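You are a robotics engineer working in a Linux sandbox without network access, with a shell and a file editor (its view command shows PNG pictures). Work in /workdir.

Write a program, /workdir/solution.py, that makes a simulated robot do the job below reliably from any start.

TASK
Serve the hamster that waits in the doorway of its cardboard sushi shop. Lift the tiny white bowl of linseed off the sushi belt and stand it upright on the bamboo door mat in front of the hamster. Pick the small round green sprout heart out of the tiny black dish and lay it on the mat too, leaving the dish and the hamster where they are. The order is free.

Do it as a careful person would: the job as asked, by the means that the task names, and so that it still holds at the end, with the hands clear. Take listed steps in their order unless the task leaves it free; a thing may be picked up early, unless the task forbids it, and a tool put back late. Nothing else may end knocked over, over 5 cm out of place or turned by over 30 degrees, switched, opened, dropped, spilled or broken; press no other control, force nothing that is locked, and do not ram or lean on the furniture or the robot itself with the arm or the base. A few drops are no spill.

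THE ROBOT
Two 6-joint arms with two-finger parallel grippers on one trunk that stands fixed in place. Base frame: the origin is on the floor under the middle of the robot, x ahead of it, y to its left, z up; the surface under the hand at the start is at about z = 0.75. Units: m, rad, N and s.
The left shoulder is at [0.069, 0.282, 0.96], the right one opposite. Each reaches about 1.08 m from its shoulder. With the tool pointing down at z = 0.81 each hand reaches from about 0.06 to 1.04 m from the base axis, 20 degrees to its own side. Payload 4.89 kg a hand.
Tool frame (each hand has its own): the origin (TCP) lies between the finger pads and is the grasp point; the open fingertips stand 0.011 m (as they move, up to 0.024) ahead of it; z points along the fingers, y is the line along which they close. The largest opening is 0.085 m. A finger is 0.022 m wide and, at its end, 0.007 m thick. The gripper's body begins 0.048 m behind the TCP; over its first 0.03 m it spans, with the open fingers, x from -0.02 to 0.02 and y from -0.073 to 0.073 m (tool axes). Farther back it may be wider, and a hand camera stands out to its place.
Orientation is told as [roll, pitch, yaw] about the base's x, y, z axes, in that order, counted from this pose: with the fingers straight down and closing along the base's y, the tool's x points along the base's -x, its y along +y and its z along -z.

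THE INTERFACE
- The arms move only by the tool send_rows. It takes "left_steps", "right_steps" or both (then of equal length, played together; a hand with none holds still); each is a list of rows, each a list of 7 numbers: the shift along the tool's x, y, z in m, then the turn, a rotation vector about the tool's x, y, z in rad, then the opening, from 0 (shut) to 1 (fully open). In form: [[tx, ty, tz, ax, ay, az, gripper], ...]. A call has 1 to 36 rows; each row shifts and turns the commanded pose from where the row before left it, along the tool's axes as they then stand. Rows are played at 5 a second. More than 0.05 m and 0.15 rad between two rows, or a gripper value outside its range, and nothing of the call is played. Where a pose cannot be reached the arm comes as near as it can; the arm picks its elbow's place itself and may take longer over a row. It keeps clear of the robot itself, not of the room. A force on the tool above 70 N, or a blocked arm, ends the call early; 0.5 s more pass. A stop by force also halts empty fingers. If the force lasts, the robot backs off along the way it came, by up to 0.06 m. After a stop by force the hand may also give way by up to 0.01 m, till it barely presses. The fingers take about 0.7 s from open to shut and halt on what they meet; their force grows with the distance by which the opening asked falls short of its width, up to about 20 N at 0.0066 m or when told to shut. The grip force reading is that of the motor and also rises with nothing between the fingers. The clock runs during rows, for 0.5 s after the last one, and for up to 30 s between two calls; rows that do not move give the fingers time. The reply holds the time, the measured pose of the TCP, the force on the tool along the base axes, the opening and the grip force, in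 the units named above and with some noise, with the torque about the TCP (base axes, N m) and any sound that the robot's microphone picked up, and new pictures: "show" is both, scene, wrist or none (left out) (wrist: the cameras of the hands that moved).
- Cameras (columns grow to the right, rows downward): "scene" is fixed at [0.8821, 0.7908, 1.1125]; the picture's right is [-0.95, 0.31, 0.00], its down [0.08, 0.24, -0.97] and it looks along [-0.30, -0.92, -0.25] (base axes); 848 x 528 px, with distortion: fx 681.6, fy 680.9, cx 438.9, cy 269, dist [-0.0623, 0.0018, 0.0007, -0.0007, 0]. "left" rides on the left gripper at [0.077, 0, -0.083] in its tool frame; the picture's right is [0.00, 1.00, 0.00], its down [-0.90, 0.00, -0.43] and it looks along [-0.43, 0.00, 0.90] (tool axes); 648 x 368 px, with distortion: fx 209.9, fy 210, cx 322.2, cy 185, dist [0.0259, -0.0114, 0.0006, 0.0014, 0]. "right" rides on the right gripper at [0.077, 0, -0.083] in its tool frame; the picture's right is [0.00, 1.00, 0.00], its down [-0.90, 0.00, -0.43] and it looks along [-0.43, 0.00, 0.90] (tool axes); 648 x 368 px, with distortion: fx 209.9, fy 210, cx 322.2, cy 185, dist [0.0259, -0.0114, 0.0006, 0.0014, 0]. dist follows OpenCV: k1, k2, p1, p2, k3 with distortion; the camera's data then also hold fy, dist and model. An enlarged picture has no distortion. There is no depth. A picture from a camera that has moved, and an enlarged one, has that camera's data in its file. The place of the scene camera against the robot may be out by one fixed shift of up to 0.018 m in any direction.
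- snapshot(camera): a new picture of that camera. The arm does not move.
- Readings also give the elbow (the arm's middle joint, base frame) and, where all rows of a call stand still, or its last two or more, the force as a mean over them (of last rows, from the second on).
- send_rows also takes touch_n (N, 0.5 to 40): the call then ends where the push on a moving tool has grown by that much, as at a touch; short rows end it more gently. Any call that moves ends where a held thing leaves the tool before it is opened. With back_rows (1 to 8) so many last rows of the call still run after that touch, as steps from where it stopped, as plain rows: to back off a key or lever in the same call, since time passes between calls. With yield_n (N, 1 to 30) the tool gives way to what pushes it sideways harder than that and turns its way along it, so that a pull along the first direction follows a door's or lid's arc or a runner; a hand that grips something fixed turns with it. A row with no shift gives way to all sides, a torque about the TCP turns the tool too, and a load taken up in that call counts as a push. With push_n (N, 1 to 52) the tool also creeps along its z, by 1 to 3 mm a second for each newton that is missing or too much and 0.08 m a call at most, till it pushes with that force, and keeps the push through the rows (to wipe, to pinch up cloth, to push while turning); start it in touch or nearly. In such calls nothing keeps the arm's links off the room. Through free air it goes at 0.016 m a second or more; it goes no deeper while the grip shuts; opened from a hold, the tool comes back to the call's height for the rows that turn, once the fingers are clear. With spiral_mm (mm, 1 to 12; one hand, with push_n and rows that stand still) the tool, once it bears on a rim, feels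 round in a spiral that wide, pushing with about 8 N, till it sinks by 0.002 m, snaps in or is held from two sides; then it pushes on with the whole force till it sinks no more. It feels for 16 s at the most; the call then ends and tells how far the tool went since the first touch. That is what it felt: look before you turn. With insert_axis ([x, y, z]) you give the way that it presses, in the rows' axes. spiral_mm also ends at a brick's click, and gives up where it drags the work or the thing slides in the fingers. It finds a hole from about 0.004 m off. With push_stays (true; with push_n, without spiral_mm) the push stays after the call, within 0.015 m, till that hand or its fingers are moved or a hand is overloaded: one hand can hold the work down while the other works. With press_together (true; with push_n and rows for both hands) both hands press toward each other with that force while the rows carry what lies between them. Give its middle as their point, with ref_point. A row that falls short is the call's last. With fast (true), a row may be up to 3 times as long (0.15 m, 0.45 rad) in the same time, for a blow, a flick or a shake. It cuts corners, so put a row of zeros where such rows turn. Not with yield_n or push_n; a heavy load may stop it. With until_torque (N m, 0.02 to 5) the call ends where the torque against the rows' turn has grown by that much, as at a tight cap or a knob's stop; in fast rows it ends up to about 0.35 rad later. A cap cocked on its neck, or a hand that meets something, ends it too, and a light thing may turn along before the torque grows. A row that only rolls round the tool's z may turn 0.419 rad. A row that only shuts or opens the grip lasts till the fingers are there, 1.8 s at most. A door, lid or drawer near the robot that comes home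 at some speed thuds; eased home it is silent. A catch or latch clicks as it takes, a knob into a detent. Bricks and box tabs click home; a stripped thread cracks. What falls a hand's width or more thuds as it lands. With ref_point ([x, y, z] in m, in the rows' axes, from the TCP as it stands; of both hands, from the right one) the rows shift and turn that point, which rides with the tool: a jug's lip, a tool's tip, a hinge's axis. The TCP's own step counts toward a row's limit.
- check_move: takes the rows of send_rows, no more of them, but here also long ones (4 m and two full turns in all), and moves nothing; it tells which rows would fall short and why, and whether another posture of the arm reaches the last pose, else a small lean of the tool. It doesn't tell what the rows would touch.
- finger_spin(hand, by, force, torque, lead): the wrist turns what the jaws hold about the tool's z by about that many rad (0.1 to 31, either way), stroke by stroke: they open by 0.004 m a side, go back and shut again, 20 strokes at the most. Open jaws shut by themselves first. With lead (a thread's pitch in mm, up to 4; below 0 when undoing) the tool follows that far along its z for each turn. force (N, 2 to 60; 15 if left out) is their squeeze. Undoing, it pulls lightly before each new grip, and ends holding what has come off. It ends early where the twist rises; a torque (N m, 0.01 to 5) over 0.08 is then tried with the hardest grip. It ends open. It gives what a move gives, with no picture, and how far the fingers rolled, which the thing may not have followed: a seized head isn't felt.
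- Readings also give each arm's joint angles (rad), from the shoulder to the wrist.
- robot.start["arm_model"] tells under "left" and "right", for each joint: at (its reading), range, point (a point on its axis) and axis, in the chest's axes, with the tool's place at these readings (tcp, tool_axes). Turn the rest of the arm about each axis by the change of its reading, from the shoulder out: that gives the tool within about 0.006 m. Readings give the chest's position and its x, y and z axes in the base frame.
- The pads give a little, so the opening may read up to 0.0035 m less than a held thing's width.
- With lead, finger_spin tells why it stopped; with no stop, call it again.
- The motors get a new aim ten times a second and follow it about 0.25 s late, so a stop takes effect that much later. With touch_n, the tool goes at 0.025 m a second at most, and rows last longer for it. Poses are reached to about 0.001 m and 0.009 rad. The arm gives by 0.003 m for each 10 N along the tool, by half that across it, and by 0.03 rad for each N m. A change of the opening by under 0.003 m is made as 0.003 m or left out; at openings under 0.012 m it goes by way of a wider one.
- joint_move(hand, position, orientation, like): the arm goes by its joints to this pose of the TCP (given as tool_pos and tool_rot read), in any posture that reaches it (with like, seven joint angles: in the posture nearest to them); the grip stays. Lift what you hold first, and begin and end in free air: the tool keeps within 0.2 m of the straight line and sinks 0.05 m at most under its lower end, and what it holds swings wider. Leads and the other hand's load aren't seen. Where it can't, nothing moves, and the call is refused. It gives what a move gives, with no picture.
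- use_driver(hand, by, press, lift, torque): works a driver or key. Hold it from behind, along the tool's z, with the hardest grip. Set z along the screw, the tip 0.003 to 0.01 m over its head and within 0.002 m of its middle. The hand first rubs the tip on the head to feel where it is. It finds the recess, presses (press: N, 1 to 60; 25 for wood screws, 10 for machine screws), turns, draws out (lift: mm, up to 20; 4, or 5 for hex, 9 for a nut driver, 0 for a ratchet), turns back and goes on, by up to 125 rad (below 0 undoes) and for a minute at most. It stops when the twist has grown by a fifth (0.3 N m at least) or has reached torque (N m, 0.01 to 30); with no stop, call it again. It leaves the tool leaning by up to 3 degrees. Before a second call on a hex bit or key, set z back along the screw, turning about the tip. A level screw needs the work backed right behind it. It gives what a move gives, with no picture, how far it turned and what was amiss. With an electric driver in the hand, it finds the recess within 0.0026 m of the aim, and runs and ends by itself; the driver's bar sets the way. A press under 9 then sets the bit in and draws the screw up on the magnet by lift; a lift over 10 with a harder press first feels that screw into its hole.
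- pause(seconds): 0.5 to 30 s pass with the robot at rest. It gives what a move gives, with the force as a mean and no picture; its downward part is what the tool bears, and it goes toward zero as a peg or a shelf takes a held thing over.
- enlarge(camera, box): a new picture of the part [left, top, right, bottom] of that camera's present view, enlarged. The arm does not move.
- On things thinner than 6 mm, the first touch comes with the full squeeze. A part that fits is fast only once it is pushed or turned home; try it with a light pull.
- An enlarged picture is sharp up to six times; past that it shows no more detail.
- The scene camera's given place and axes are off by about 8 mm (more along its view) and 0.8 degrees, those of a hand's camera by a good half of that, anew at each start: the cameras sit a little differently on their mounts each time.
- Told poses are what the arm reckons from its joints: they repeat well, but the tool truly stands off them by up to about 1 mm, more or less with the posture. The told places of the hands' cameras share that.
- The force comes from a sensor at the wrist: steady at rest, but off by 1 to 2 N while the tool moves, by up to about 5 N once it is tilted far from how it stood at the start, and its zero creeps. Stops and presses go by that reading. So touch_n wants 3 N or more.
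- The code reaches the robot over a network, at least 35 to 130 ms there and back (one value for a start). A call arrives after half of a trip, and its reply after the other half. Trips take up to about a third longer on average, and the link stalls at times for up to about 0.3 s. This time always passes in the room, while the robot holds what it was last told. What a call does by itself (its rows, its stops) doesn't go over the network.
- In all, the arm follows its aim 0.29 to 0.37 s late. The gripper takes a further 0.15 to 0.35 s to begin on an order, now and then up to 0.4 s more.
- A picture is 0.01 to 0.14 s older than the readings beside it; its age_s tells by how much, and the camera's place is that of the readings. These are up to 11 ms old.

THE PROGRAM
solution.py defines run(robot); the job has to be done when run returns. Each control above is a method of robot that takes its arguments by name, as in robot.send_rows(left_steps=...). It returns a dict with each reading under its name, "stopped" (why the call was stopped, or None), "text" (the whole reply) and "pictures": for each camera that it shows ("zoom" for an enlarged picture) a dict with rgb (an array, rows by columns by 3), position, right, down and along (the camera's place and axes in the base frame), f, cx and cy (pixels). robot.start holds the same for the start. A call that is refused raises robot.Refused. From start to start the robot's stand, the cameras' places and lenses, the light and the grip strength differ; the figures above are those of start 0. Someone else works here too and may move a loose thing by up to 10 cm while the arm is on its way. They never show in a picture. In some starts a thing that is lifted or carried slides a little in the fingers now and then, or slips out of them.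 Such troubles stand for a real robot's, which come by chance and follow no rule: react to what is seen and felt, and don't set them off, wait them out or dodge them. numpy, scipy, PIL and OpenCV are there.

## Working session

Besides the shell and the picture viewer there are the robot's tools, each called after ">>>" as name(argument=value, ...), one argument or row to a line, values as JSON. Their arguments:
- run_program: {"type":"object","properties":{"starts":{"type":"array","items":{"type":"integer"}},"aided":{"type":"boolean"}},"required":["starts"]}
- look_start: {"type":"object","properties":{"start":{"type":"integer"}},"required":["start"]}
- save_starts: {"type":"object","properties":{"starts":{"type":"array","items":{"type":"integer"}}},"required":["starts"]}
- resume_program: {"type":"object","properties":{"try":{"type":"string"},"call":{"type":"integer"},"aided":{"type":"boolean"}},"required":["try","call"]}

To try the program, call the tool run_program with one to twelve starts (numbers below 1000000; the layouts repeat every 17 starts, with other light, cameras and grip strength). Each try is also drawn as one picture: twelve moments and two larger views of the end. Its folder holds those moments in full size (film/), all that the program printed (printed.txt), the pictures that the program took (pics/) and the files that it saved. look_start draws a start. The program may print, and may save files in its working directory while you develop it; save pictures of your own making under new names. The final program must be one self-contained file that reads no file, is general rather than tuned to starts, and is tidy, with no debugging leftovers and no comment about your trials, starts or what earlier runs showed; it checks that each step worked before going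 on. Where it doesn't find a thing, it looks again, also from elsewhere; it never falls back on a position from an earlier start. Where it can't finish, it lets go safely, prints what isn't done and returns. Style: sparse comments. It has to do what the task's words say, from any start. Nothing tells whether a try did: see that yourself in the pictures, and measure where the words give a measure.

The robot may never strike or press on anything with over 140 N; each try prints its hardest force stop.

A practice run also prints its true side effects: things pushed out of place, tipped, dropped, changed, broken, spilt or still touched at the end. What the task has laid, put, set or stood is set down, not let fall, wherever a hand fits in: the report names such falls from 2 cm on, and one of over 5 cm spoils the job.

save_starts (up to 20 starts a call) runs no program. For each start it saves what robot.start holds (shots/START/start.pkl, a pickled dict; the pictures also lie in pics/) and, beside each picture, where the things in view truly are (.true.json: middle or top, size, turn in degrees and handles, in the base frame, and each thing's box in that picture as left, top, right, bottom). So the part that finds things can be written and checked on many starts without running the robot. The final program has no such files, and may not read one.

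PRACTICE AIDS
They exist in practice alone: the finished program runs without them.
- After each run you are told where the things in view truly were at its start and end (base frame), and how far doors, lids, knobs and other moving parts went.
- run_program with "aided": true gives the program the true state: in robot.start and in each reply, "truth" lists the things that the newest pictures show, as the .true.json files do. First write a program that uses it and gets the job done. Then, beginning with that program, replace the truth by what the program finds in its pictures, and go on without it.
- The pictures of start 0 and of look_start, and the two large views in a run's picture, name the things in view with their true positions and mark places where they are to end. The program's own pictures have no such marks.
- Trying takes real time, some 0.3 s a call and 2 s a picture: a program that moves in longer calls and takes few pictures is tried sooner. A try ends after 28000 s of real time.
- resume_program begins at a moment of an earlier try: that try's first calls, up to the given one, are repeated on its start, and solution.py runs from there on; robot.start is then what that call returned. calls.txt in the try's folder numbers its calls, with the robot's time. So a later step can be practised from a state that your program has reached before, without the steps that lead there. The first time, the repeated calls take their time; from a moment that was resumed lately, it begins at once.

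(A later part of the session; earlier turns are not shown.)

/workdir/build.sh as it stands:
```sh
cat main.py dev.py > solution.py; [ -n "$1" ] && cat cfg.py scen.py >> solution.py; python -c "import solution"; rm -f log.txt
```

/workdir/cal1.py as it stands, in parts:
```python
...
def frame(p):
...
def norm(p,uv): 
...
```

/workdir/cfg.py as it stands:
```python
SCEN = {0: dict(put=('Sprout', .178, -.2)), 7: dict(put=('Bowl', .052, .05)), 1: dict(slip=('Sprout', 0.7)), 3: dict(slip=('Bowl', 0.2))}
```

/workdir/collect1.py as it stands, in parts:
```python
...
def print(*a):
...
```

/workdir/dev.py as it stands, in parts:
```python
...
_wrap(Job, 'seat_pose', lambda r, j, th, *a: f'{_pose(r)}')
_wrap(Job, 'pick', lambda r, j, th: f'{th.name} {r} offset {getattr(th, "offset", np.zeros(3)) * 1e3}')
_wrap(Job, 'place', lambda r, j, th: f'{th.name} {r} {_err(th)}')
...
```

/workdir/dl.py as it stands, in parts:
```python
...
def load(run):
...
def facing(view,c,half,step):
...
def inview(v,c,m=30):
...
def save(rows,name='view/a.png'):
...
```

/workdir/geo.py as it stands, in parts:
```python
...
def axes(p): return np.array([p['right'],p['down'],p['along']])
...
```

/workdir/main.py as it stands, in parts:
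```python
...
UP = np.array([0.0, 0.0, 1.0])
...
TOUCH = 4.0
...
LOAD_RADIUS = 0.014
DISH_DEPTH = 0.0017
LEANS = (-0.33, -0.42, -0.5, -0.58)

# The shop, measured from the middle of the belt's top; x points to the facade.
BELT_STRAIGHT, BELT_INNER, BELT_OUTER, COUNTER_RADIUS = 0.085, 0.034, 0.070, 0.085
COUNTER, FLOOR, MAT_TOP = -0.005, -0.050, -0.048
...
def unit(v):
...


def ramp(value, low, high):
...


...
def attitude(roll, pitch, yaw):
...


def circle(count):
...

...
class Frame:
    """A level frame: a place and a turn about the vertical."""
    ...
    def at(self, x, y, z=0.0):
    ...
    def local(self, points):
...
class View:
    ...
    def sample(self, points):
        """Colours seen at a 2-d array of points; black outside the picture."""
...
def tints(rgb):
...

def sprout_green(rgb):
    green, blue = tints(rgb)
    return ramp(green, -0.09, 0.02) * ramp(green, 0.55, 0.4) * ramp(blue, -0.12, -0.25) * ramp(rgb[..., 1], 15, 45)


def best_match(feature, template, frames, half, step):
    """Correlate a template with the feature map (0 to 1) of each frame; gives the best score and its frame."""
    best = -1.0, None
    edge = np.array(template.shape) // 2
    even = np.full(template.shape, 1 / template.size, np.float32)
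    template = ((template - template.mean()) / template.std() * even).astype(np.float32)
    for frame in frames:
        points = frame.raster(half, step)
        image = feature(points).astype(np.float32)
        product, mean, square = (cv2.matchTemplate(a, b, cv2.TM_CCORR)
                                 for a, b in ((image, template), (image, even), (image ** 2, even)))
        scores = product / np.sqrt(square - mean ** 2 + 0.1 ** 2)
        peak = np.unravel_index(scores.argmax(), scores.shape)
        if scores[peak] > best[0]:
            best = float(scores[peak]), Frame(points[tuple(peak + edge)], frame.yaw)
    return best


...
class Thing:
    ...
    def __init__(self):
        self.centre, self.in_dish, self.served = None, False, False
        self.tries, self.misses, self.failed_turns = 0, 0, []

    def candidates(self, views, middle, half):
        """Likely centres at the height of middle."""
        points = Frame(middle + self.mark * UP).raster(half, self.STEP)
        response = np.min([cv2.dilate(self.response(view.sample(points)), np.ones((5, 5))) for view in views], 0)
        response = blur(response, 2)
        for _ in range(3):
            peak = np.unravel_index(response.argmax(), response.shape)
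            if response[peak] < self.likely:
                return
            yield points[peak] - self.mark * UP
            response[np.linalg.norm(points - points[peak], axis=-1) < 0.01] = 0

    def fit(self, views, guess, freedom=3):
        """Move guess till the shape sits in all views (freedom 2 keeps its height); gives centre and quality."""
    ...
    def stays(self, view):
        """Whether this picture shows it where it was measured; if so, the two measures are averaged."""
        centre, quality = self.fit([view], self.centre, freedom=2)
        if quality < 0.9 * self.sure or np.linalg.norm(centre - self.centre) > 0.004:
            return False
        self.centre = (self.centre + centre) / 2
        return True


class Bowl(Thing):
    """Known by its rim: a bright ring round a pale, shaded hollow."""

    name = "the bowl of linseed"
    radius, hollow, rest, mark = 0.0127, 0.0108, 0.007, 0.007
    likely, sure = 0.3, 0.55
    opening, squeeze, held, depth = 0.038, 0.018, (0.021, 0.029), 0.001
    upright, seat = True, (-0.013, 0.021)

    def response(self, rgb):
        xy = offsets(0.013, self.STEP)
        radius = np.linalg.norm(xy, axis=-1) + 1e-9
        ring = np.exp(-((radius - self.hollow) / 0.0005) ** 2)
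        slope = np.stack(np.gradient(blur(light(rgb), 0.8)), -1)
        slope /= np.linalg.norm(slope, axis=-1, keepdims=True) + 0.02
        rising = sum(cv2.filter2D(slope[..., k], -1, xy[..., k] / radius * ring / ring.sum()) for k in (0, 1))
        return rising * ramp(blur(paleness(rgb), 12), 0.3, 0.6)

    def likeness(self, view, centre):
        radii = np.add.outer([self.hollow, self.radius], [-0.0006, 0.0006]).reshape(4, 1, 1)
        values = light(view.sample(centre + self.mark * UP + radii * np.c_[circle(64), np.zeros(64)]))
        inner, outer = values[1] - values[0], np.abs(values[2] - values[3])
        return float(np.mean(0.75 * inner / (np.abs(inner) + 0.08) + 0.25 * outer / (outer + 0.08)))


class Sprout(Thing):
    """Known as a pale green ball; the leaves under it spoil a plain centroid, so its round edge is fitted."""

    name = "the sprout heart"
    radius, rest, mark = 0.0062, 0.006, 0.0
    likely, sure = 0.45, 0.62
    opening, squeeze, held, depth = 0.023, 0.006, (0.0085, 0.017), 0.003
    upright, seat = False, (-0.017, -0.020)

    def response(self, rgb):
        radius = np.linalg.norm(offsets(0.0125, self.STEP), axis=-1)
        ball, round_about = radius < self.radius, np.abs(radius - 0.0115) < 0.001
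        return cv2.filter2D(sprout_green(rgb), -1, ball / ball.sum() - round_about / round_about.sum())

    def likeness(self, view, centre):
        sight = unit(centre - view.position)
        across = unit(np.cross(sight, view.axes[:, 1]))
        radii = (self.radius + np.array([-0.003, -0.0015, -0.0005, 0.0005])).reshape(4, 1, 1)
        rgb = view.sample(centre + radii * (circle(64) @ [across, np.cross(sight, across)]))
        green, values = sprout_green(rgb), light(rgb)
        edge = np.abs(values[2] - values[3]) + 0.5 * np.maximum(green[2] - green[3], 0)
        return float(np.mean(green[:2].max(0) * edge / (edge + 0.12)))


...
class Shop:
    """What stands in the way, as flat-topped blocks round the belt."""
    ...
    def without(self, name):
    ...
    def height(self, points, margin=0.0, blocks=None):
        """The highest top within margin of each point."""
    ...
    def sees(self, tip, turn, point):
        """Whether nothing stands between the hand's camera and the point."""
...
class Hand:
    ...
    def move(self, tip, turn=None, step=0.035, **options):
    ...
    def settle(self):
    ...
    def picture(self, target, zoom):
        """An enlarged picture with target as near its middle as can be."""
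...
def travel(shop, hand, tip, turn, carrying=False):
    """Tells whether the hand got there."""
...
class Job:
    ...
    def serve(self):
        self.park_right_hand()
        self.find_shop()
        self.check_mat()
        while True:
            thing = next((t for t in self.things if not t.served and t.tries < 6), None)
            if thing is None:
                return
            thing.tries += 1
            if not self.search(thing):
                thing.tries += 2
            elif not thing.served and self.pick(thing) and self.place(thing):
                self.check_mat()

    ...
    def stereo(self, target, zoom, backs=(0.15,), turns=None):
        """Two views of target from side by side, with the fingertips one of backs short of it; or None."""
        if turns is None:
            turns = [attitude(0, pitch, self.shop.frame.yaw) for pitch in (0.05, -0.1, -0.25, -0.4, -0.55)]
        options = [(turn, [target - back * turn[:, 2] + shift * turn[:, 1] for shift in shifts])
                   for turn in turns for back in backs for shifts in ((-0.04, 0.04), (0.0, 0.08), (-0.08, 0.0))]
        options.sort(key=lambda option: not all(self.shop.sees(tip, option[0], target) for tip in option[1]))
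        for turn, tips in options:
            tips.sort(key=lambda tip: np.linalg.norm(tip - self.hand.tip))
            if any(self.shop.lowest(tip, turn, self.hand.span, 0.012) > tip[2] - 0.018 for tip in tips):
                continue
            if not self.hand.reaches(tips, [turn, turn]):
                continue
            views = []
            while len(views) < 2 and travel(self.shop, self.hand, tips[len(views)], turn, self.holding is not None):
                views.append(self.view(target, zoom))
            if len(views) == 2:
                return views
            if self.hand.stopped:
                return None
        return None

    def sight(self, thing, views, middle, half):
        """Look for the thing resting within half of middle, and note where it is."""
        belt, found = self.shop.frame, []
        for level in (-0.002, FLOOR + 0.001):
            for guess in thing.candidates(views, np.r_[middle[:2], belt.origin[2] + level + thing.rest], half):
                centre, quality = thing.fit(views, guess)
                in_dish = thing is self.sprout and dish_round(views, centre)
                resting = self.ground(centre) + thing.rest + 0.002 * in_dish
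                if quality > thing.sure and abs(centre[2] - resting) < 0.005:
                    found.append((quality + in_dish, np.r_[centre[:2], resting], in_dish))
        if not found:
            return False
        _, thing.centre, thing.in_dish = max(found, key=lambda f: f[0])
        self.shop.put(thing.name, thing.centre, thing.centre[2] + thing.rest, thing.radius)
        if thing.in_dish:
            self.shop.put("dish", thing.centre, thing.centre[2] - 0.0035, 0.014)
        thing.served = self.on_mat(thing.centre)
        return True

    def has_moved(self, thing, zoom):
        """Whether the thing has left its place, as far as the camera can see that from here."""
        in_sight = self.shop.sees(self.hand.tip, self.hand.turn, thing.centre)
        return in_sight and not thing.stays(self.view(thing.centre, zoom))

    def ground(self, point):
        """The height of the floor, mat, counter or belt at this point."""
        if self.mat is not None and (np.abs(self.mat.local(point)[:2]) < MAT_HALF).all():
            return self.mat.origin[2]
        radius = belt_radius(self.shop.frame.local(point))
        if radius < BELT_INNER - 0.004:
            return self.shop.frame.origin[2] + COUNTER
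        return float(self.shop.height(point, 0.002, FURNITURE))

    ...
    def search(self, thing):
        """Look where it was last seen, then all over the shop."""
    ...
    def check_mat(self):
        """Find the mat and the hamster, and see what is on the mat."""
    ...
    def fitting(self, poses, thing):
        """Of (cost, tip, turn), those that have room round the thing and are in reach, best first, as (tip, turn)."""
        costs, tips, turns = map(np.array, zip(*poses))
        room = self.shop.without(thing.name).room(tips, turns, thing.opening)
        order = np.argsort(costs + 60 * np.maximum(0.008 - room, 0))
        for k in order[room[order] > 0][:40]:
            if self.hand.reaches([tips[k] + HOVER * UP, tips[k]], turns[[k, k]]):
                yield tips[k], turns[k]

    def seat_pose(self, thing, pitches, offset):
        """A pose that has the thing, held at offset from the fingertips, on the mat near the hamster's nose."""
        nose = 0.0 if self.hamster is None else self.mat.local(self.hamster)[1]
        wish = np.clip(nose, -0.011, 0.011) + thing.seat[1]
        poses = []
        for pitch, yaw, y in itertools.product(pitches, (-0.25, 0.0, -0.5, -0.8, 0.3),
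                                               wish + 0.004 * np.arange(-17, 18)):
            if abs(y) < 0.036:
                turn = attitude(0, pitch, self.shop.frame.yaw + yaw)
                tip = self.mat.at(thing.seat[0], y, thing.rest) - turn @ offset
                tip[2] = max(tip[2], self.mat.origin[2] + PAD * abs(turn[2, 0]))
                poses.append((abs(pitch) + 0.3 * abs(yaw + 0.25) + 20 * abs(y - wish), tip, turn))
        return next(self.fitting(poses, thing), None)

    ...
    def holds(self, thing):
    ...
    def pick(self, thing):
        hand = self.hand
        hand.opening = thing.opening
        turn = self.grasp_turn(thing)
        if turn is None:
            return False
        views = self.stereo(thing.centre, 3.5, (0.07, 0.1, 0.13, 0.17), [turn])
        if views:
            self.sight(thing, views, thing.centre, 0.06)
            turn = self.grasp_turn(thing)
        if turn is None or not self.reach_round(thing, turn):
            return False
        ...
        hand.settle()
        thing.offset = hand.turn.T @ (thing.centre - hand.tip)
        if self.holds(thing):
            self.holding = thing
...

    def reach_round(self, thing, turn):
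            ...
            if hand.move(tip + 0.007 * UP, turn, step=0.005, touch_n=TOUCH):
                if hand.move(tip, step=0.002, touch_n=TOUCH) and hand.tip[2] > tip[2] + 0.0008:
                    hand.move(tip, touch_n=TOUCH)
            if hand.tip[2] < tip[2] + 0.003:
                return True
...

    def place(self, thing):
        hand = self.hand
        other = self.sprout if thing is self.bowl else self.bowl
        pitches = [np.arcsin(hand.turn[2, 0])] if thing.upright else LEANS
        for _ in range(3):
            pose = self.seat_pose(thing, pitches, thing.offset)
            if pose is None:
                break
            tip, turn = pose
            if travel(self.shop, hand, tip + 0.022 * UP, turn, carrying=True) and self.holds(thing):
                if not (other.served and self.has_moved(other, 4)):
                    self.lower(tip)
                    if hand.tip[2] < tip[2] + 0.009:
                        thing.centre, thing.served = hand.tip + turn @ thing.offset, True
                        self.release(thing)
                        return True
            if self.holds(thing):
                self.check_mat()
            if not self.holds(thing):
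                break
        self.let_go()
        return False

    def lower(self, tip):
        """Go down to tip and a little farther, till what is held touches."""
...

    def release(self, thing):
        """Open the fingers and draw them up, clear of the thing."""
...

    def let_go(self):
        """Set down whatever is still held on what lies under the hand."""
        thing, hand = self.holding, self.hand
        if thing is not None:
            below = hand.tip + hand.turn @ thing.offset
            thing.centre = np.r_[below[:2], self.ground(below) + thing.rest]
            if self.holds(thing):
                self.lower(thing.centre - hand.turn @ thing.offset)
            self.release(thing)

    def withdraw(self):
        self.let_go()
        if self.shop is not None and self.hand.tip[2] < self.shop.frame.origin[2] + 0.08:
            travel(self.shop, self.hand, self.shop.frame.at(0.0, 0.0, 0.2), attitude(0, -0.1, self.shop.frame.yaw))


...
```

```bash
cd /workdir && python - <<'E'
import glob,re,numpy as np
for r in sorted(glob.glob('runs/017*')):
    L=open(r+'/log.txt').read().splitlines()
    i=next(k for k,l in enumerate(L) if 'pick the sprout' in l)
    rows=[l for l in L[:i] if ' rows ' in l and 'touch' in l and ' w 0.02' in l and float(l.split(' w ')[1].split()[0])<.024][-3:]
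    g=[l for l in L[:i] if 'grasp_turn' in l][-1]; tz=float(re.search(r'\[(.*?)\]',g)[1].replace(',',' ').split()[2])
    zs=[round(float(re.search(r'\[(.*?)\]',l)[1].split()[2])-24.5-tz,1) for l in rows]
    h=[l for l in L[:i] if 'sprout heart 2' in l][-1]
    s=[l for l in L[:i] if 'sight the sprout' in l][-1]
    print(r[9:],'target',tz,zs,'off',re.search(r'offset (\[.*?\])',L[i])[1],'stereo',re.search(r'err (\[.*?\])',s)[1],'hover',re.search(r'err (\[.*?\])',h)[1],'w',L[i-1].split(' w ')[-1][:7],re.search(r"dish': \(array\((.*?)\)",L[-1])[1])
E
grep -h "calibrate" runs/017_start{24,25,26,27}/log.txt | cut -c1-120
```

```text
start24 target 807.1 [7.3, -0.9] off [ 0.  -0.1 -2.4] stereo [-2.4 -0.5 -0.2] hover [-1.8 -0.3 -0.2] w 0.0123  [812.,  65., 804.]
start25 target 807.1 [6.2, 0.1] off [ 0.6 -0.2 -1.4] stereo [-1.6 -0.6 -0.2] hover [-1.1 -0.  -0.2] w 0.0112  [858.,  60., 804.]
start26 target 808.1 [6.8, 0.5] off [ 0.2 -0.1 -1.1] stereo [-0.3  0.5  0.8] hover [0.  0.9 0.8] w 0.0108  [808.,  10., 804.]
start27 target 807.7 [7.0, -0.7] off [ 0.3  0.4 -2.4] stereo [-0.   1.2  0.4] hover [1.4 0.9 0.4] w 0.011 1 [808.,  60., 804.]
start28 target 808.1 [6.8, -0.4] off [-0.2 -0.5 -1.2] stereo [-2.6  0.3  0.8] hover [-2.9  2.7  0.8] w 0.0108  [858.,  60., 804.]
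start29 target 807.7 [6.4, 0.4] off [-0.1 -0.  -1.3] stereo [1.2 1.7 0.4] hover [2.3 1.  0.4] w 0.0107  [808.,  60., 804.]
start30 target 808.2 [6.3, 0.1] off [-0.2 -0.7 -1.7] stereo [ 0.5 -0.5  0.9] hover [0.8 0.1 0.9] w 0.0109  [858.,  60., 804.]
start31 target 807.2 [6.7, -0.3] off [ 0.6 -0.4 -1.9] stereo [-1.1 -1.2 -0.1] hover [-1.  -1.2 -0.1] w 0.011 1 [858.,  60., 804.]
start32 target 808.1 [7.2, -0.1] off [ 0.1  0.2 -1.6] stereo [ 1.1 -2.1  0.8] hover [ 0.8 -1.4  0.8] w 0.0112  [859.,  60., 804.]
start33 target 807.4 [6.8, -0.2] off [ 0.9 -0.4 -1.7] stereo [ 0.8 -0.4  0.1] hover [0.4 0.4 0.1] w 0.0117  [859.,  61., 804.]
start34 target 807.8 [6.5, -0.3] off [ 0.6 -0.  -1.6] stereo [-0.4  1.9  0.5] hover [0.7 1.4 0.5] w 0.0112  [809.,  11., 804.]
start35 target 807.8 [6.7, -0.1] off [ 0.2  0.3 -1.8] stereo [0.5 0.3 0.5] hover [0.8 0.6 0.5] w 0.011 1 [808.,  60., 804.]
  26.7 calibrate 7 (array([-5.8, -4.6, -1.3,  0.4, -0. ,  6.2]), np.float64(805.8)) cpu1.1
  30.9 calibrate 7 (array([-8. , 12.9,  1.8, -2.4, -4.9,  7. ]), np.float64(805.8)) cpu1.2
  26.6 calibrate 7 (array([-11.4,  -5.8,   7.1,   3.3,  -0.1,   0.5]), np.float64(806.8)) cpu0.9
  27.8 calibrate 7 (array([-1.3, -2.1, -3.9,  0.9,  0.1, -7.6]), np.float64(806.4)) cpu1.3
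```

```bash
cd /workdir && grep " fit " runs/017_start27/log.txt | awk '$1>250 && $1<305' | cut -c1-100; python - <<'E'
from dl import *
d,V=load('017_start27')
ims=[(t,v) for t,v,K in V if 259<t<302]
print([round(t) for t,v in ims])
sel=[v for t,v in ims if v.f>600]
c=np.array([.894,.114,.762])
rows=[[cv2.resize(v.picture['rgb'],(432,245)) for v in sel[:3]],[cv2.resize(v.picture['rgb'],(432,245)) for v in sel[3:6]],[facing(v,c,.018,.00025) for v in sel]]
save(rows)
E
```

```text
 256.8 fit    sprout heart 3 q0.73 [894.  115.1 763.6] err [0.  1.1 1.6] cpu0.1
 263.6 fit    sprout heart 3 q0.48 [894.7 115.3 763.9] err [0.7 1.3 1.9] cpu0.1
 266.5 fit    sprout heart 2 q0.30 [895.8 114.4 762.4] err [1.8 0.4 0.4] cpu0.0
 273.7 fit    sprout heart 3 q0.73 [894.  114.9 764. ] err [-0.   0.9  2. ] cpu0.1
 279.6 fit    sprout heart 3 q0.67 [895.1 115.3 762. ] err [1.1 1.3 0. ] cpu0.1
 283.0 fit    sprout heart 2 q0.49 [892.6 117.3 762.4] err [-1.4  3.3  0.4] cpu0.0
 290.0 fit    sprout heart 3 q0.73 [894.  115.  764.1] err [0.  1.  2.1] cpu0.1
 297.1 fit    sprout heart 3 q0.80 [894.9 115.1 763.4] err [0.9 1.1 1.4] cpu0.1
 301.0 fit    sprout heart 2 q0.58 [895.3 113.7 762.4] err [ 1.3 -0.3  0.4] cpu0.0
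[261, 264, 266, 271, 274, 277, 280, 283, 287, 290, 294, 297, 301]
```

View /workdir/view/a.png

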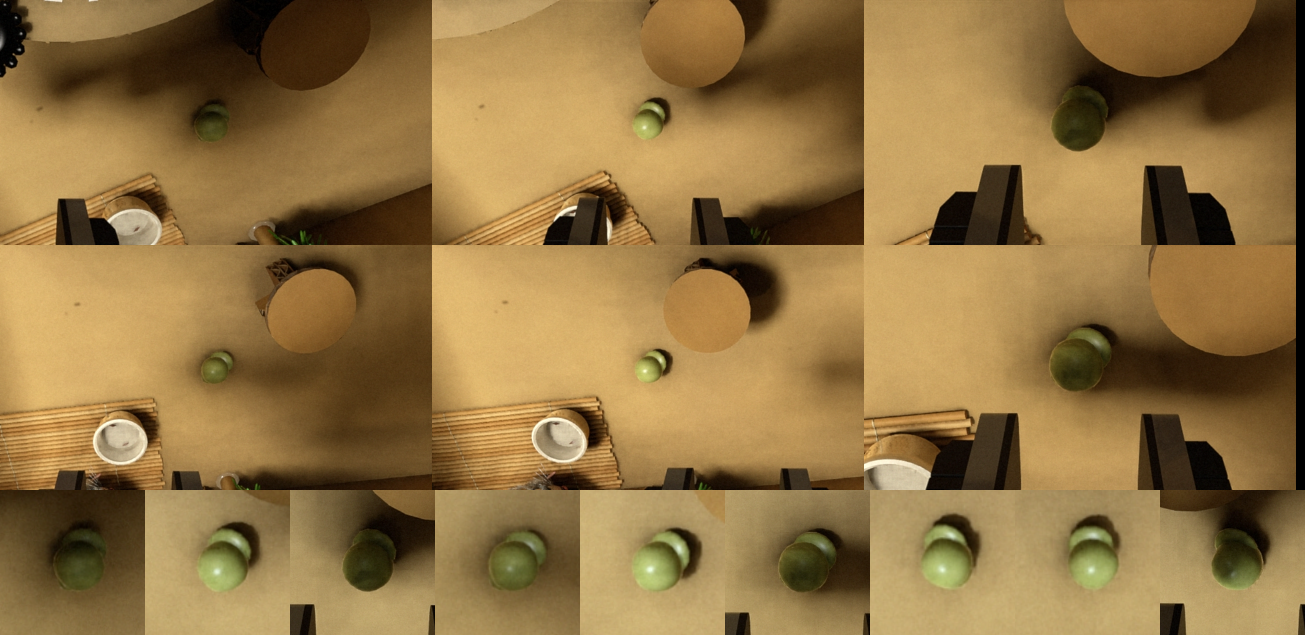

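```bash
cd /workdir && cat > t9.py <<'E'
from dl import *
np.set_printoptions(precision=2,suppress=True,linewidth=200)
def stats(v,c):
    s=unit(c-v.position); a=unit(np.cross(s,v.axes[:,1])); B=np.array([a,np.cross(s,a)])
    out=[]
    for rad in ((.002,.0035,.0047),(.0095,.011,.0125)):
        rgb=v.sample(c+np.array(rad).reshape(3,1,1)*(circle(64)@B)); g,b=tints(rgb)
        out.append(f'g {np.percentile(g,[10,50,90])} b {np.median(b):.2f} G {np.median(rgb[...,1]):.0f}')
    return ' | '.join(out)
for run,t0,t1 in (('017_start27',255,302),('014_start5',130,165),('015_start0',140,205),('017_start24',92,104)):
    d,V=load(run); n=0
    for t,v,K in V:
        c=K['sprout heart']
        if t0<t<t1 and inview(v,c) and v.f>600 and n<7:
            c2,q=Sprout().fit([v],c,2); n+=1
            print(run[4:],round(t),f'q{q:.2f}',stats(v,c2 if q>.55 else c+[.001,.001,0]))
E
python t9.py
```

```text
start27 261 q0.51 g [-0.11 -0.01  0.02] b -0.90 G 60 | g [-0.35 -0.24 -0.2 ] b -0.64 G 70
start27 264 q0.82 g [-0.01  0.06  0.07] b -0.58 G 159 | g [-0.2  -0.15 -0.13] b -0.41 G 153
start27 266 q0.31 g [-0.16 -0.06 -0.02] b -1.06 G 42 | g [-0.43 -0.17 -0.14] b -0.44 G 115
start27 277 q0.68 g [-0.04  0.03  0.05] b -0.75 G 102 | g [-0.24 -0.19 -0.17] b -0.51 G 106
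start27 280 q0.82 g [-0.    0.06  0.07] b -0.55 G 173 | g [-0.18 -0.15 -0.14] b -0.41 G 161
start27 283 q0.49 g [-0.1  -0.04  0.01] b -0.99 G 53 | g [-0.37 -0.18 -0.16] b -0.48 G 109
start27 294 q0.80 g [0.01 0.06 0.08] b -0.55 G 170 | g [-0.19 -0.15 -0.13] b -0.41 G 157
start5 140 q0.70 g [-0.02  0.03  0.06] b -0.72 G 81 | g [-0.28 -0.23 -0.18] b -0.58 G 62
start5 164 q0.70 g [-0.02  0.03  0.05] b -0.70 G 83 | g [-0.28 -0.23 -0.18] b -0.59 G 63
start0 141 q0.74 g [0.   0.05 0.07] b -0.60 G 111 | g [-0.41 -0.29 -0.2 ] b -0.65 G 63
start0 144 q0.80 g [-0.01  0.05  0.07] b -0.60 G 123 | g [-0.43 -0.29 -0.19] b -0.64 G 65
start0 168 q0.80 g [-0.02  0.05  0.07] b -0.60 G 124 | g [-0.41 -0.29 -0.19] b -0.65 G 61
start0 171 q0.78 g [-0.04  0.04  0.07] b -0.62 G 122 | g [-0.43 -0.32 -0.21] b -0.72 G 51
start0 182 q0.70 g [-0.04  0.05  0.07] b -0.60 G 128 | g [-0.39 -0.29 -0.19] b -0.64 G 65
start0 186 q0.77 g [-0.04  0.04  0.07] b -0.62 G 131 | g [-0.4  -0.31 -0.21] b -0.71 G 55
start0 198 q0.71 g [-0.03  0.05  0.07] b -0.60 G 124 | g [-0.39 -0.29 -0.2 ] b -0.64 G 64
start24 98 q0.89 g [0.01 0.05 0.06] b -0.52 G 189 | g [-0.21 -0.14  0.01] b -0.40 G 65
start24 101 q0.87 g [0.03 0.04 0.06] b -0.55 G 190 | g [-0.21 -0.12  0.02] b -0.38 G 97
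start24 104 q0.76 g [-0.01  0.01  0.02] b -0.73 G 99 | g [-0.23 -0.12  0.01] b -0.37 G 24
```

```bash
cd /workdir && cat > t10.py <<'E'
import main,sys
from dl import *
from multiprocessing import Pool
def new(rgb):
    green, blue = tints(rgb)
    return (ramp(green - 0.3 * blue, 0.09, 0.17) * ramp(green, -0.2, -0.12) * ramp(green, 0.55, 0.4)
            * ramp(blue, -0.12, -0.25) * ramp(rgb[..., 1], 15, 35))
old=main.sprout_green
def one(run):
    cv2.setNumThreads(1)
    d,V=load(run); j=Job.__new__(Job); j.shop=Shop(Frame(*d['belt'])); j.mat=Frame(*d['mat']); res={}
    for name,f in (('old',old),('new',new)):
        main.sprout_green=f; T=[];F=[];H=[];M=0
        for (t,a,K),(t2,b,K2) in zip(V[8:],V[9:]):
            c=K2['sprout heart']
            if b.f>1000 and inview(b,c) and np.linalg.norm(b.position-c)<.2: H.append(Sprout().fit([b],c,2)[1])
            if abs(a.f-b.f)>30 or np.abs(a.axes-b.axes).max()>.03 or not .07<np.linalg.norm(a.position-b.position)<.09: continue
            mid=(a.position+b.position)/2; al=unit(a.axes[:,2]+b.axes[:,2]); mid=mid+al*(0.8-mid[2])/al[2]; th=Sprout(); got=0
            for level in (-0.002, FLOOR + 0.001):
                for g in th.candidates([a,b],np.r_[mid[:2],j.shop.frame.origin[2]+level+th.rest],(.14,.21)):
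                    ce,q=th.fit([a,b],g); ok=abs(ce[2]-j.ground(ce)-.007)<.006
                    if np.linalg.norm(ce-c)<.006: got=max(got,q)
                    elif ok: F.append((round(q,2),(j.shop.frame.local(ce)*1e3).round().tolist()))
            if got: T.append(got)
        res[name]=(np.round(np.sort(T)[:3],2).tolist(),len(T),np.round(np.sort(H)[:2],2).tolist(),max(F,default=None))
    return run,res
if __name__=='__main__':
    runs=[r[5:] for r in sorted(glob.glob('runs/01[457]*'))]
    for run,res in Pool(6).imap(one,runs): print(run[4:],res['old'],'\n       ',res['new'])
E
nproc; time python t10.py
```

```text
2
start5 ([0.66, 0.68, 0.7], 6, [0.7, 0.7], None) 
        ([0.66, 0.74, 0.77], 6, [0.77, 0.78], None)
start0 ([0.66, 0.71, 0.72], 13, [0.7, 0.83], None) 
        ([0.73, 0.76, 0.79], 12, [0.82, 0.83], (0.68, [181.0, -201.0, -37.0]))
start2 ([0.6, 0.63, 0.64], 8, [0.61, 0.79], (0.46, [72.0, -162.0, -37.0])) 
        ([0.72, 0.77, 0.8], 8, [0.78, 0.83], (0.55, [73.0, -162.0, -38.0]))
start7 ([0.75, 0.79, 0.84], 6, [0.82], None) 
        ([0.78, 0.81, 0.83], 8, [0.81], None)
start24 ([0.69, 0.82, 0.84], 4, [0.76], None) 
        ([0.77, 0.84, 0.85], 4, [0.83], None)
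start25 ([0.75, 0.84, 0.84], 4, [0.81], None) 
        ([0.81, 0.83, 0.84], 4, [0.79], None)
start26 ([0.71, 0.85, 0.86], 4, [0.82], None) 
        ([0.72, 0.85, 0.87], 4, [0.81], None)
start27 ([0.49, 0.68, 0.72], 12, [0.31, 0.49], None) 
        ([0.74, 0.74, 0.76], 12, [0.77, 0.8], (0.27, [74.0, -162.0, -38.0]))
start28 ([0.78, 0.84, 0.85], 4, [0.7], None) 
        ([0.71, 0.84, 0.86], 4, [0.8], None)
start29 ([0.68, 0.81, 0.81], 4, [0.8], (0.53, [71.0, -165.0, -38.0])) 
        ([0.73, 0.79, 0.8], 4, [0.8], (0.55, [71.0, -165.0, -38.0]))
start30 ([0.72, 0.82, 0.83], 4, [0.81], (0.51, [71.0, -165.0, -38.0])) 
        ([0.77, 0.82, 0.82], 4, [0.8], (0.54, [71.0, -165.0, -37.0]))
start31 ([0.75, 0.82, 0.84], 4, [0.83], None) 
        ([0.81, 0.81, 0.83], 4, [0.85], None)
start32 ([0.7, 0.82, 0.83], 4, [0.74], None) 
        ([0.78, 0.86, 0.86], 4, [0.82], None)
start33 ([0.79, 0.85, 0.85], 4, [0.83], (0.37, [73.0, -162.0, -38.0])) 
        ([0.83, 0.87, 0.87], 4, [0.82], (0.42, [73.0, -162.0, -38.0]))
start34 ([0.74, 0.81, 0.82], 4, [0.76], (0.26, [75.0, -162.0, -38.0])) 
        ([0.81, 0.81, 0.82], 4, [0.79], (0.56, [73.0, -165.0, -37.0]))
start35 ([0.73, 0.83, 0.85], 4, [0.83], (0.24, [73.0, -162.0, -38.0])) 
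        ([0.78, 0.85, 0.87], 4, [0.83], None)
real	0m41.764s
user	1m15.895s
sys	0m6.231s
```

```bash
cd /workdir && python - <<'E'
s=open('main.py').read()
a=s.index('def sprout_green'); b=s.index('def best_match')
s=s[:a]+'''def sprout_green(rgb):
    """Light thrown back by the cardboard warms all colours alike; 0.3 * blue takes that out."""
    green, blue = tints(rgb)
    return (ramp(green - 0.3 * blue, 0.09, 0.17) * ramp(green, -0.2, -0.12) * ramp(green, 0.55, 0.4)
            * ramp(blue, -0.12, -0.25) * ramp(rgb[..., 1], 15, 35))


'''+s[b:]
open('main.py','w').write(s)
E
cat > t11.py <<'E'
from dl import *
from collections import defaultdict
from multiprocessing import Pool
def one(run):
    cv2.setNumThreads(1)
    d,V=load(run); j=Job.__new__(Job); j.shop=Shop(Frame(*d['belt'])); j.mat=Frame(*d['mat']); out=[]
    for (t,a,K),(t2,b,K2) in zip(V[8:],V[9:]):
        if abs(a.f-b.f)>30 or np.abs(a.axes-b.axes).max()>.03 or not .07<np.linalg.norm(a.position-b.position)<.09: continue
        for th,n in ((Bowl(),'mini bowl'),(Sprout(),'sprout heart')):
            c=K2[n]
            if not(inview(a,c) and inview(b,c)): continue
            ce,q=th.fit([a,b],c)
            if q<th.sure: continue
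            rest=j.ground(ce)+th.rest+.002*(n[0]=='s' and c[2]>.8)
            if abs(ce[2]-rest)>.005: continue
            c2,q2=th.fit([a,b],np.r_[ce[:2],rest],2)
            out.append(((n,'high' if c[2]>.8 else 'low',{4:'z2',6:'z3',7:'z3.5'}.get(int(a.f//100))),np.r_[ce-c,(c2-c)[:2]]*1e3))
    return out
if __name__=='__main__':
    D=defaultdict(list)
    for o in Pool(2).imap(one,[r[5:] for r in sorted(glob.glob('runs/01[14567]*'))]):
        for k,v in o: D[k].append(v)
    for k in sorted(D,key=str): a=np.array(D[k]); print(k,len(a),'mean',a.mean(0),'sd',a.std(0),'max',np.abs(a).max(0))
E
python t11.py
```

```text
('mini bowl', 'high', 'z2') 40 mean [-0.1 -0.1  0.8  0.1  0. ] sd [0.8 1.  1.  0.7 1. ] max [2.4 2.5 3.8 2.2 2.7]
('mini bowl', 'high', 'z3.5') 27 mean [-0.2 -0.1  0.7  0.2 -0.2] sd [0.9 1.  0.9 0.8 0.9] max [1.9 1.8 2.3 2.1 1.9]
('mini bowl', 'low', 'z2') 20 mean [-0.1  0.5  0.7  0.3  0.4] sd [0.6 0.4 0.7 0.4 0.4] max [1.1 1.1 2.  0.9 1.1]
('mini bowl', 'low', 'z3') 53 mean [-0.4 -0.   1.4  0.3 -0. ] sd [0.8 1.  1.  0.9 1. ] max [2.4 2.2 3.9 2.5 2.1]
('mini bowl', 'low', 'z3.5') 9 mean [-0.2  0.7  1.3  0.2  0.5] sd [0.3 0.4 0.4 0.5 0.4] max [0.6 1.1 1.9 0.7 0.9]
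('sprout heart', 'high', 'z2') 52 mean [-0.4  0.2  1.7  0.1 -0.5] sd [1.1 1.1 1.6 1.  1. ] max [3.  2.6 6.1 2.3 3. ]
('sprout heart', 'high', 'z3.5') 27 mean [-0.2  0.5  1.4  0.4  0.1] sd [1.  1.  1.2 1.1 0.9] max [2.3 2.1 3.6 2.2 2.3]
('sprout heart', 'low', 'z2') 24 mean [0.4 0.4 0.3 0.4 0.5] sd [0.8 0.6 0.9 0.5 0.5] max [1.8 1.3 1.6 1.  1.2]
('sprout heart', 'low', 'z3') 25 mean [ 0.4 -0.1  0.8  0.6 -0.1] sd [1.2 1.1 1.4 1.  1. ] max [2.5 2.3 3.8 2.7 2.3]
('sprout heart', 'low', 'z3.5') 8 mean [0.3 1.  1.5 0.8 0.6] sd [0.7 0.6 0.8 0.5 0.7] max [1.5 1.4 3.2 1.5 1.3]
```

```bash
cd /workdir && python - <<'E'
s=open('main.py').read()
def rep(a,b):
    global s
    assert s.count(a)==1,(s.count(a),a)
    s=s.replace(a,b)
rep("DISH_DEPTH = 0.0017","DISH_DEPTH = 0.0012")
rep("centre, quality = thing.fit(views, guess)","centre, quality = thing.fit(views, guess, freedom=len(views) + 1)")
rep("abs(centre[2] - resting) < 0.005","abs(centre[2] - resting) < 0.007")
rep("np.linalg.norm(centre - self.centre) > 0.004","np.linalg.norm(centre - self.centre) > 0.005")
rep("tips[len(views)], turn, self.holding is not None)","tips[len(views)], turn)")
rep("True, (-0.013, 0.021)","True, (-0.013, 0.014)")
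rep("False, (-0.017, -0.020)","False, (-0.017, -0.030)")
a=s.index('    def has_moved('); b=s.index('    def ground(')
s=s[:a]+'''    def has_moved(self, thing, zoom):
        """Whether one picture from here shows that the thing has left its place; if so, look for it nearby."""
        if not self.shop.sees(self.hand.tip, self.hand.turn, thing.centre):
            return False
        view = self.view(thing.centre, zoom)
        if thing.stays(view):
            return False
        self.sight(thing, [view], thing.centre, 0.08)
        return True

'''+s[b:]
rep('''            if abs(y) < 0.036:
                turn = attitude(0, pitch, self.shop.frame.yaw + yaw)
                tip = self.mat.at(thing.seat[0], y, thing.rest) - turn @ offset
''','''            seat = self.mat.at(thing.seat[0], y, thing.rest)
            if abs(y) < 0.036 and shop.height(seat, thing.radius + 0.002) < seat[2]:
                turn = attitude(0, pitch, shop.frame.yaw + yaw)
                tip = seat - turn @ offset
''')
rep('''        poses = []
        for pitch, yaw, y in itertools.product(pitches, (-0.25, 0.0, -0.5, -0.8, 0.3),
                                               wish + 0.004 * np.arange(-17, 18)):
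''','''        shop, poses = self.shop.without(thing.name), []
        for y, pitch, yaw in itertools.product(wish + 0.004 * np.arange(-17, 18), pitches, SEAT_YAWS):
''')
rep("LEANS = (-0.33, -0.42, -0.5, -0.58)\n","LEANS = (-0.33, -0.42, -0.5, -0.58)\nSEAT_YAWS = (0.3, 0.0, -0.25, -0.5, -0.65, -0.8)\n")
rep("        costs, tips, turns = map(np.array, zip(*poses))\n","        if not poses:\n            return\n        costs, tips, turns = map(np.array, zip(*poses))\n")
rep('''                if hand.move(tip, step=0.002, touch_n=TOUCH) and hand.tip[2] > tip[2] + 0.0008:
                    hand.move(tip, touch_n=TOUCH)
''','''                for _ in range(3):
                    hand.settle()
                    if abs(hand.tip[2] - tip[2]) < 0.0006 or not hand.move(tip, step=0.002, touch_n=TOUCH):
                        break
''')
rep("        thing.offset = hand.turn.T @ (thing.centre - hand.tip)\n","        thing.offset, thing.taken_at = hand.turn.T @ (thing.centre - hand.tip), (hand.tip, hand.turn)\n")
rep("        self.tries, self.misses, self.failed_turns = 0, 0, []\n","        self.tries, self.misses, self.failed_turns = 0, 0, []\n        self.offset = self.taken_at = None\n")
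a=s.index('    def place('); b=s.index('    def lower(')
s=s[:a]+'''    def place(self, thing):
        hand = self.hand
        other = self.sprout if thing is self.bowl else self.bowl
        pitches = [np.arcsin(hand.turn[2, 0])] if thing.upright else LEANS
        for attempt in range(4):
            pose = self.holds(thing) and self.seat_pose(thing, pitches, thing.offset)
            if not pose:
                break
            tip, turn = pose
            if not travel(self.shop, hand, tip + 0.022 * UP, turn, carrying=True) or not self.holds(thing):
                continue
            if attempt < 2 and other.served and self.has_moved(other, 3):
                continue
            self.lower(tip)
            if hand.tip[2] < tip[2] + 0.009:
                thing.centre, thing.served = hand.tip + turn @ thing.offset, True
                self.release(thing)
                return True
        self.let_go()
        return False

'''+s[b:]
a=s.index('    def let_go('); b=s.index('    def withdraw(')
s=s[:a]+'''    def let_go(self):
        """Set down whatever is still held where it was taken, or failing that, under the hand."""
        thing, hand = self.holding, self.hand
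        if thing is None:
            return
        if self.holds(thing):
            travel(self.shop, hand, thing.taken_at[0] + 0.022 * UP, thing.taken_at[1], carrying=True)
        below = hand.tip + hand.turn @ thing.offset
        thing.centre = np.r_[below[:2], self.ground(below) + thing.rest]
        if self.holds(thing):
            self.lower(thing.centre - hand.turn @ thing.offset)
        self.release(thing)

'''+s[b:]
rep('''            elif not thing.served and self.pick(thing) and self.place(thing):
                self.check_mat()''','''            elif not thing.served and self.pick(thing):
                self.place(thing)
                self.check_mat()''')
open('main.py','w').write(s)
d=open('dev.py').read()
d=d.replace('getattr(th, "offset", np.zeros(3)) * 1e3','None if th.offset is None else th.offset * 1e3')
open('dev.py','w').write(d)
E
echo "SCEN = {}" > cfg.py; sh build.sh
```

```text
(no output)
```

>>> run_program(
  starts=[27],
  aided=true,
)

```text
start 27: the program ran to its end; ended at 134 s after 163 calls; force stops 0; side effects: none; picture: runs/018_start27/film.png
truly, at the start (base frame, m): mini bowl middle [0.739, 0.338, 0.813], turned -90.0 degrees; bamboo door mat top [0.92, 0.034, 0.758], turned -90.0 degrees; sprout heart middle [0.808, 0.059, 0.809], turned -90.0 degrees; direction lever middle [0.604, -0.19, 0.814], turned to -24.0 degrees (shut -24.0, open 24.0); speed dial middle [0.612, -0.137, 0.802], turned to 0.0 degrees (shut -120.0, open 120.0); belt switch middle [0.612, -0.082, 0.798], turned to -11.0 degrees (shut -11.0, open 11.0); lantern switch middle [0.612, -0.23, 0.798], turned to -11.0 degrees (shut -11.0, open 11.0); lap reset button middle [0.664, -0.216, 0.814], slid to -0.0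 (shut 0.0, open 0.002); carrot cube middle [0.584, 0.447, 0.765], turned -93.0 degrees; carrot cube middle [0.612, 0.44, 0.765], turned -109.0 degrees; mini sushi roll middle [0.583, 0.482, 0.765], turned -69.0 degrees; mini sushi roll middle [0.612, 0.469, 0.765], turned -114.0 degrees; broccoli floret middle [0.637, 0.445, 0.766], turned -98.0 degrees; egg mini sushi middle [0.613, 0.501, 0.765], turned -96.0 degrees; egg mini sushi middle [0.583, 0.514, 0.765], turned -105.0 degrees; cucumber slice middle [0.638, 0.48, 0.762], turned -111.0 degrees
truly, at the end (base frame, m): mini bowl middle [0.924, 0.059, 0.765], turned -96.0 degrees; bamboo door mat top [0.92, 0.034, 0.758], turned -90.0 degrees; sprout heart middle [0.921, 0.009, 0.764], turned -120.0 degrees; bamboo blind middle [0.962, 0.039, 0.845], turned to -0.0 degrees (shut 0.0, open 185.0); black mini dish middle [0.808, 0.06, 0.804], turned -90.0 degrees; red mini plate middle [0.796, 0.105, 0.808], turned -84.0 degrees; cardboard mini stool middle [0.862, 0.148, 0.773], turned -65.0 degrees; hamster figure middle [0.984, 0.049, 0.779], turned -90.0 degrees; bamboo door mat middle [0.935, 0.034, 0.757], turned -90.0 degrees; mini gourd ornament middle [0.745, 0.14, 0.819], turned -90.0 degrees; cress sprig middle [0.806, 0.213, 0.807], turned -25.0 degrees; mini pagoda ornament middle [0.744, 0.169, 0.82], turned -95.0 degrees; mini bonsai ornament middle [0.748, 0.197, 0.818], turned -96.0 degrees; red mini plate middle [0.697, 0.121, 0.808], turned -82.0 degrees; mini cask ornament middle [0.745, 0.226, 0.815], turned -102.0 degrees; sand bath tin middle [1.068, 0.105, 0.773], turned -90.0 degrees
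truly, parts that move: direction lever turns from -24 (shut) to 24 (open) degrees: -24 at the start, -24 to -24 on the way, -24 at the end; speed dial turns from -120 (shut) to 120 (open) degrees: 0 at the start, 0 to 0 on the way, 0 at the end; belt switch turns from -11 (shut) to 11 (open) degrees: -11 at the start, -11 to -11 on the way, -11 at the end; lantern switch turns from -11 (shut) to 11 (open) degrees: -11 at the start, -11 to -11 on the way, -11 at the end; lap reset button slides from 0 (shut) to 2 (open) mm: -0 at the start, -0 to -0 on the way, -0 at the end; bamboo blind turns from 0 (shut) to 185 (open) degrees: -0 at the start, -0 to -0 on the way, -0 at the end
Done: the bowl of linseed is on the mat.
Done: the sprout heart is on the mat.
```

```bash
cd /workdir && grep -v "short\|best_match" runs/018_start27/log.txt | sed 's/ cpu.*//; s/array//g; s/  */ /g; s/the sprout heart/S/; s/the bowl of linseed/B/' | cut -c1-130 | sed -n '/pick B/,$p'
```

```text
 59.6 pick B True offset [ 0.6 0.4 -0.9]
 59.6 seat_pose (([923.8, 58.2, 764.7]), [0.0, -0.33, -0.25])
 67.9 rows 36 [907.4 160. 799.9] F [-1.1, 0.5, -0.1] w 0.0251 18.4 
 73.0 rows 22 [916. 60.2 807.8] F [-1.0, 0.4, -0.1] w 0.0251 18.1 
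 73.0 travel True (([923.8, 58.2, 786.7]), [0.0, -0.33, -0.25])
 74.5 rows 4 touch [915.7 60.1 793.3] F [-1.8, 0.3, -0.1] w 0.0251 18.7 
 76.4 rows 6 touch [916.4 60.1 787.8] F [-0.8, -0.5, 0.6] w 0.0251 18.3 
 79.4 place B True [923.3 58.8 765.3] err [-0.7 -0.2 0.3]
 86.2 fit mini bowl 3 q0.75 [923.7 59.9 766. ] err [-0.3 0.9 1. ]
 86.2 sight B True [923.7 59.9 765.4] err [-0.3 0.9 0.4] served True dish False
 86.2 find_hamster [963.7 43.8 786.4]
 92.2 fit sprout heart 3 q0.84 [807.9 60. 810.8] err [-0.1 1. 1.8]
 92.2 sight S True [807.9 60. 809.4] err [-0.1 1. 0.4] served False dish True
 92.2 grasp_turn (([807.9, 60. , 808.2]), [0.0, -0.05, -0.13])
 98.9 fit sprout heart 3 q0.90 [807.8 60.1 811.1] err [-0.2 1.1 2.1]
 98.9 sight S True [807.8 60.1 809.4] err [-0.2 1.1 0.4] served False dish True
 98.9 grasp_turn (([807.8, 60.1, 808.2]), [0.0, -0.05, -0.13])
 101.7 fit sprout heart 2 q0.84 [808.3 60.8 809.4] err [0.3 1.8 0.4]
 103.6 rows 6 touch [806.7 60.4 839.7] F [-0.9, -0.4, 0.7] w 0.0232 0.1 
 106.2 rows 4 touch [807. 60.5 832.4] F [0.2, 0.0, 0.4] w 0.0232 0.1 
 111.2 rows 5 [806.8 60.5 848.5] F [-0.1, 0.4, -0.1] w 0.0106 12.1 
 111.2 pick S True offset [ 0.3 -0. -1.2]
 111.2 seat_pose (([918.5, 10.5, 763.4]), [-0.0, -0.33, -0.65])
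 117.6 rows 26 [912.3 15.3 809.1] F [-0.8, 0.1, 0.8] w 0.0106 12.7 
 117.6 travel True (([918.5, 10.5, 785.4]), [-0.0, -0.33, -0.65])
 118.6 fit mini bowl 2 q0.78 [924.1 59.9 765.4] err [0.1 0.9 0.4]
 120.4 rows 5 touch [912.6 15.1 793. ] F [-0.9, 0.6, 1.1] w 0.0106 12.1 
 122.6 rows 7 touch [912.3 15.3 787.6] F [-1.0, -0.2, 1.1] w 0.0106 12.6 stopped in row 7 (left hand): the force on the tool chang
 124.1 TRUTH sprout heart [921. 9. 764.] moved [ 3. -2. -1.] tilt 0
 125.8 place S True [918.1 11. 765.4] err [-2.9 2. 1.4]
 133.4 fit mini bowl 3 q0.77 [923.7 60. 766. ] err [-0.3 1. 1. ]
 133.4 sight B True [923.7 60. 765.4] err [-0.3 1. 0.4] served True dish True
 133.4 fit sprout heart 3 q0.77 [920.7 10.1 766. ] err [-0.3 1.1 2. ]
 133.4 sight S True [920.7 10.1 764.4] err [-0.3 1.1 0.4] served True dish True
 133.4 find_hamster [962.8 44.8 786.4]
 133.4 END [(True, 1), (True, 1)] {'mini bowl': (([924., 59., 765.]), 0), 'sprout heart': (([921., 9., 764.]), 0), 'black mini dis
```

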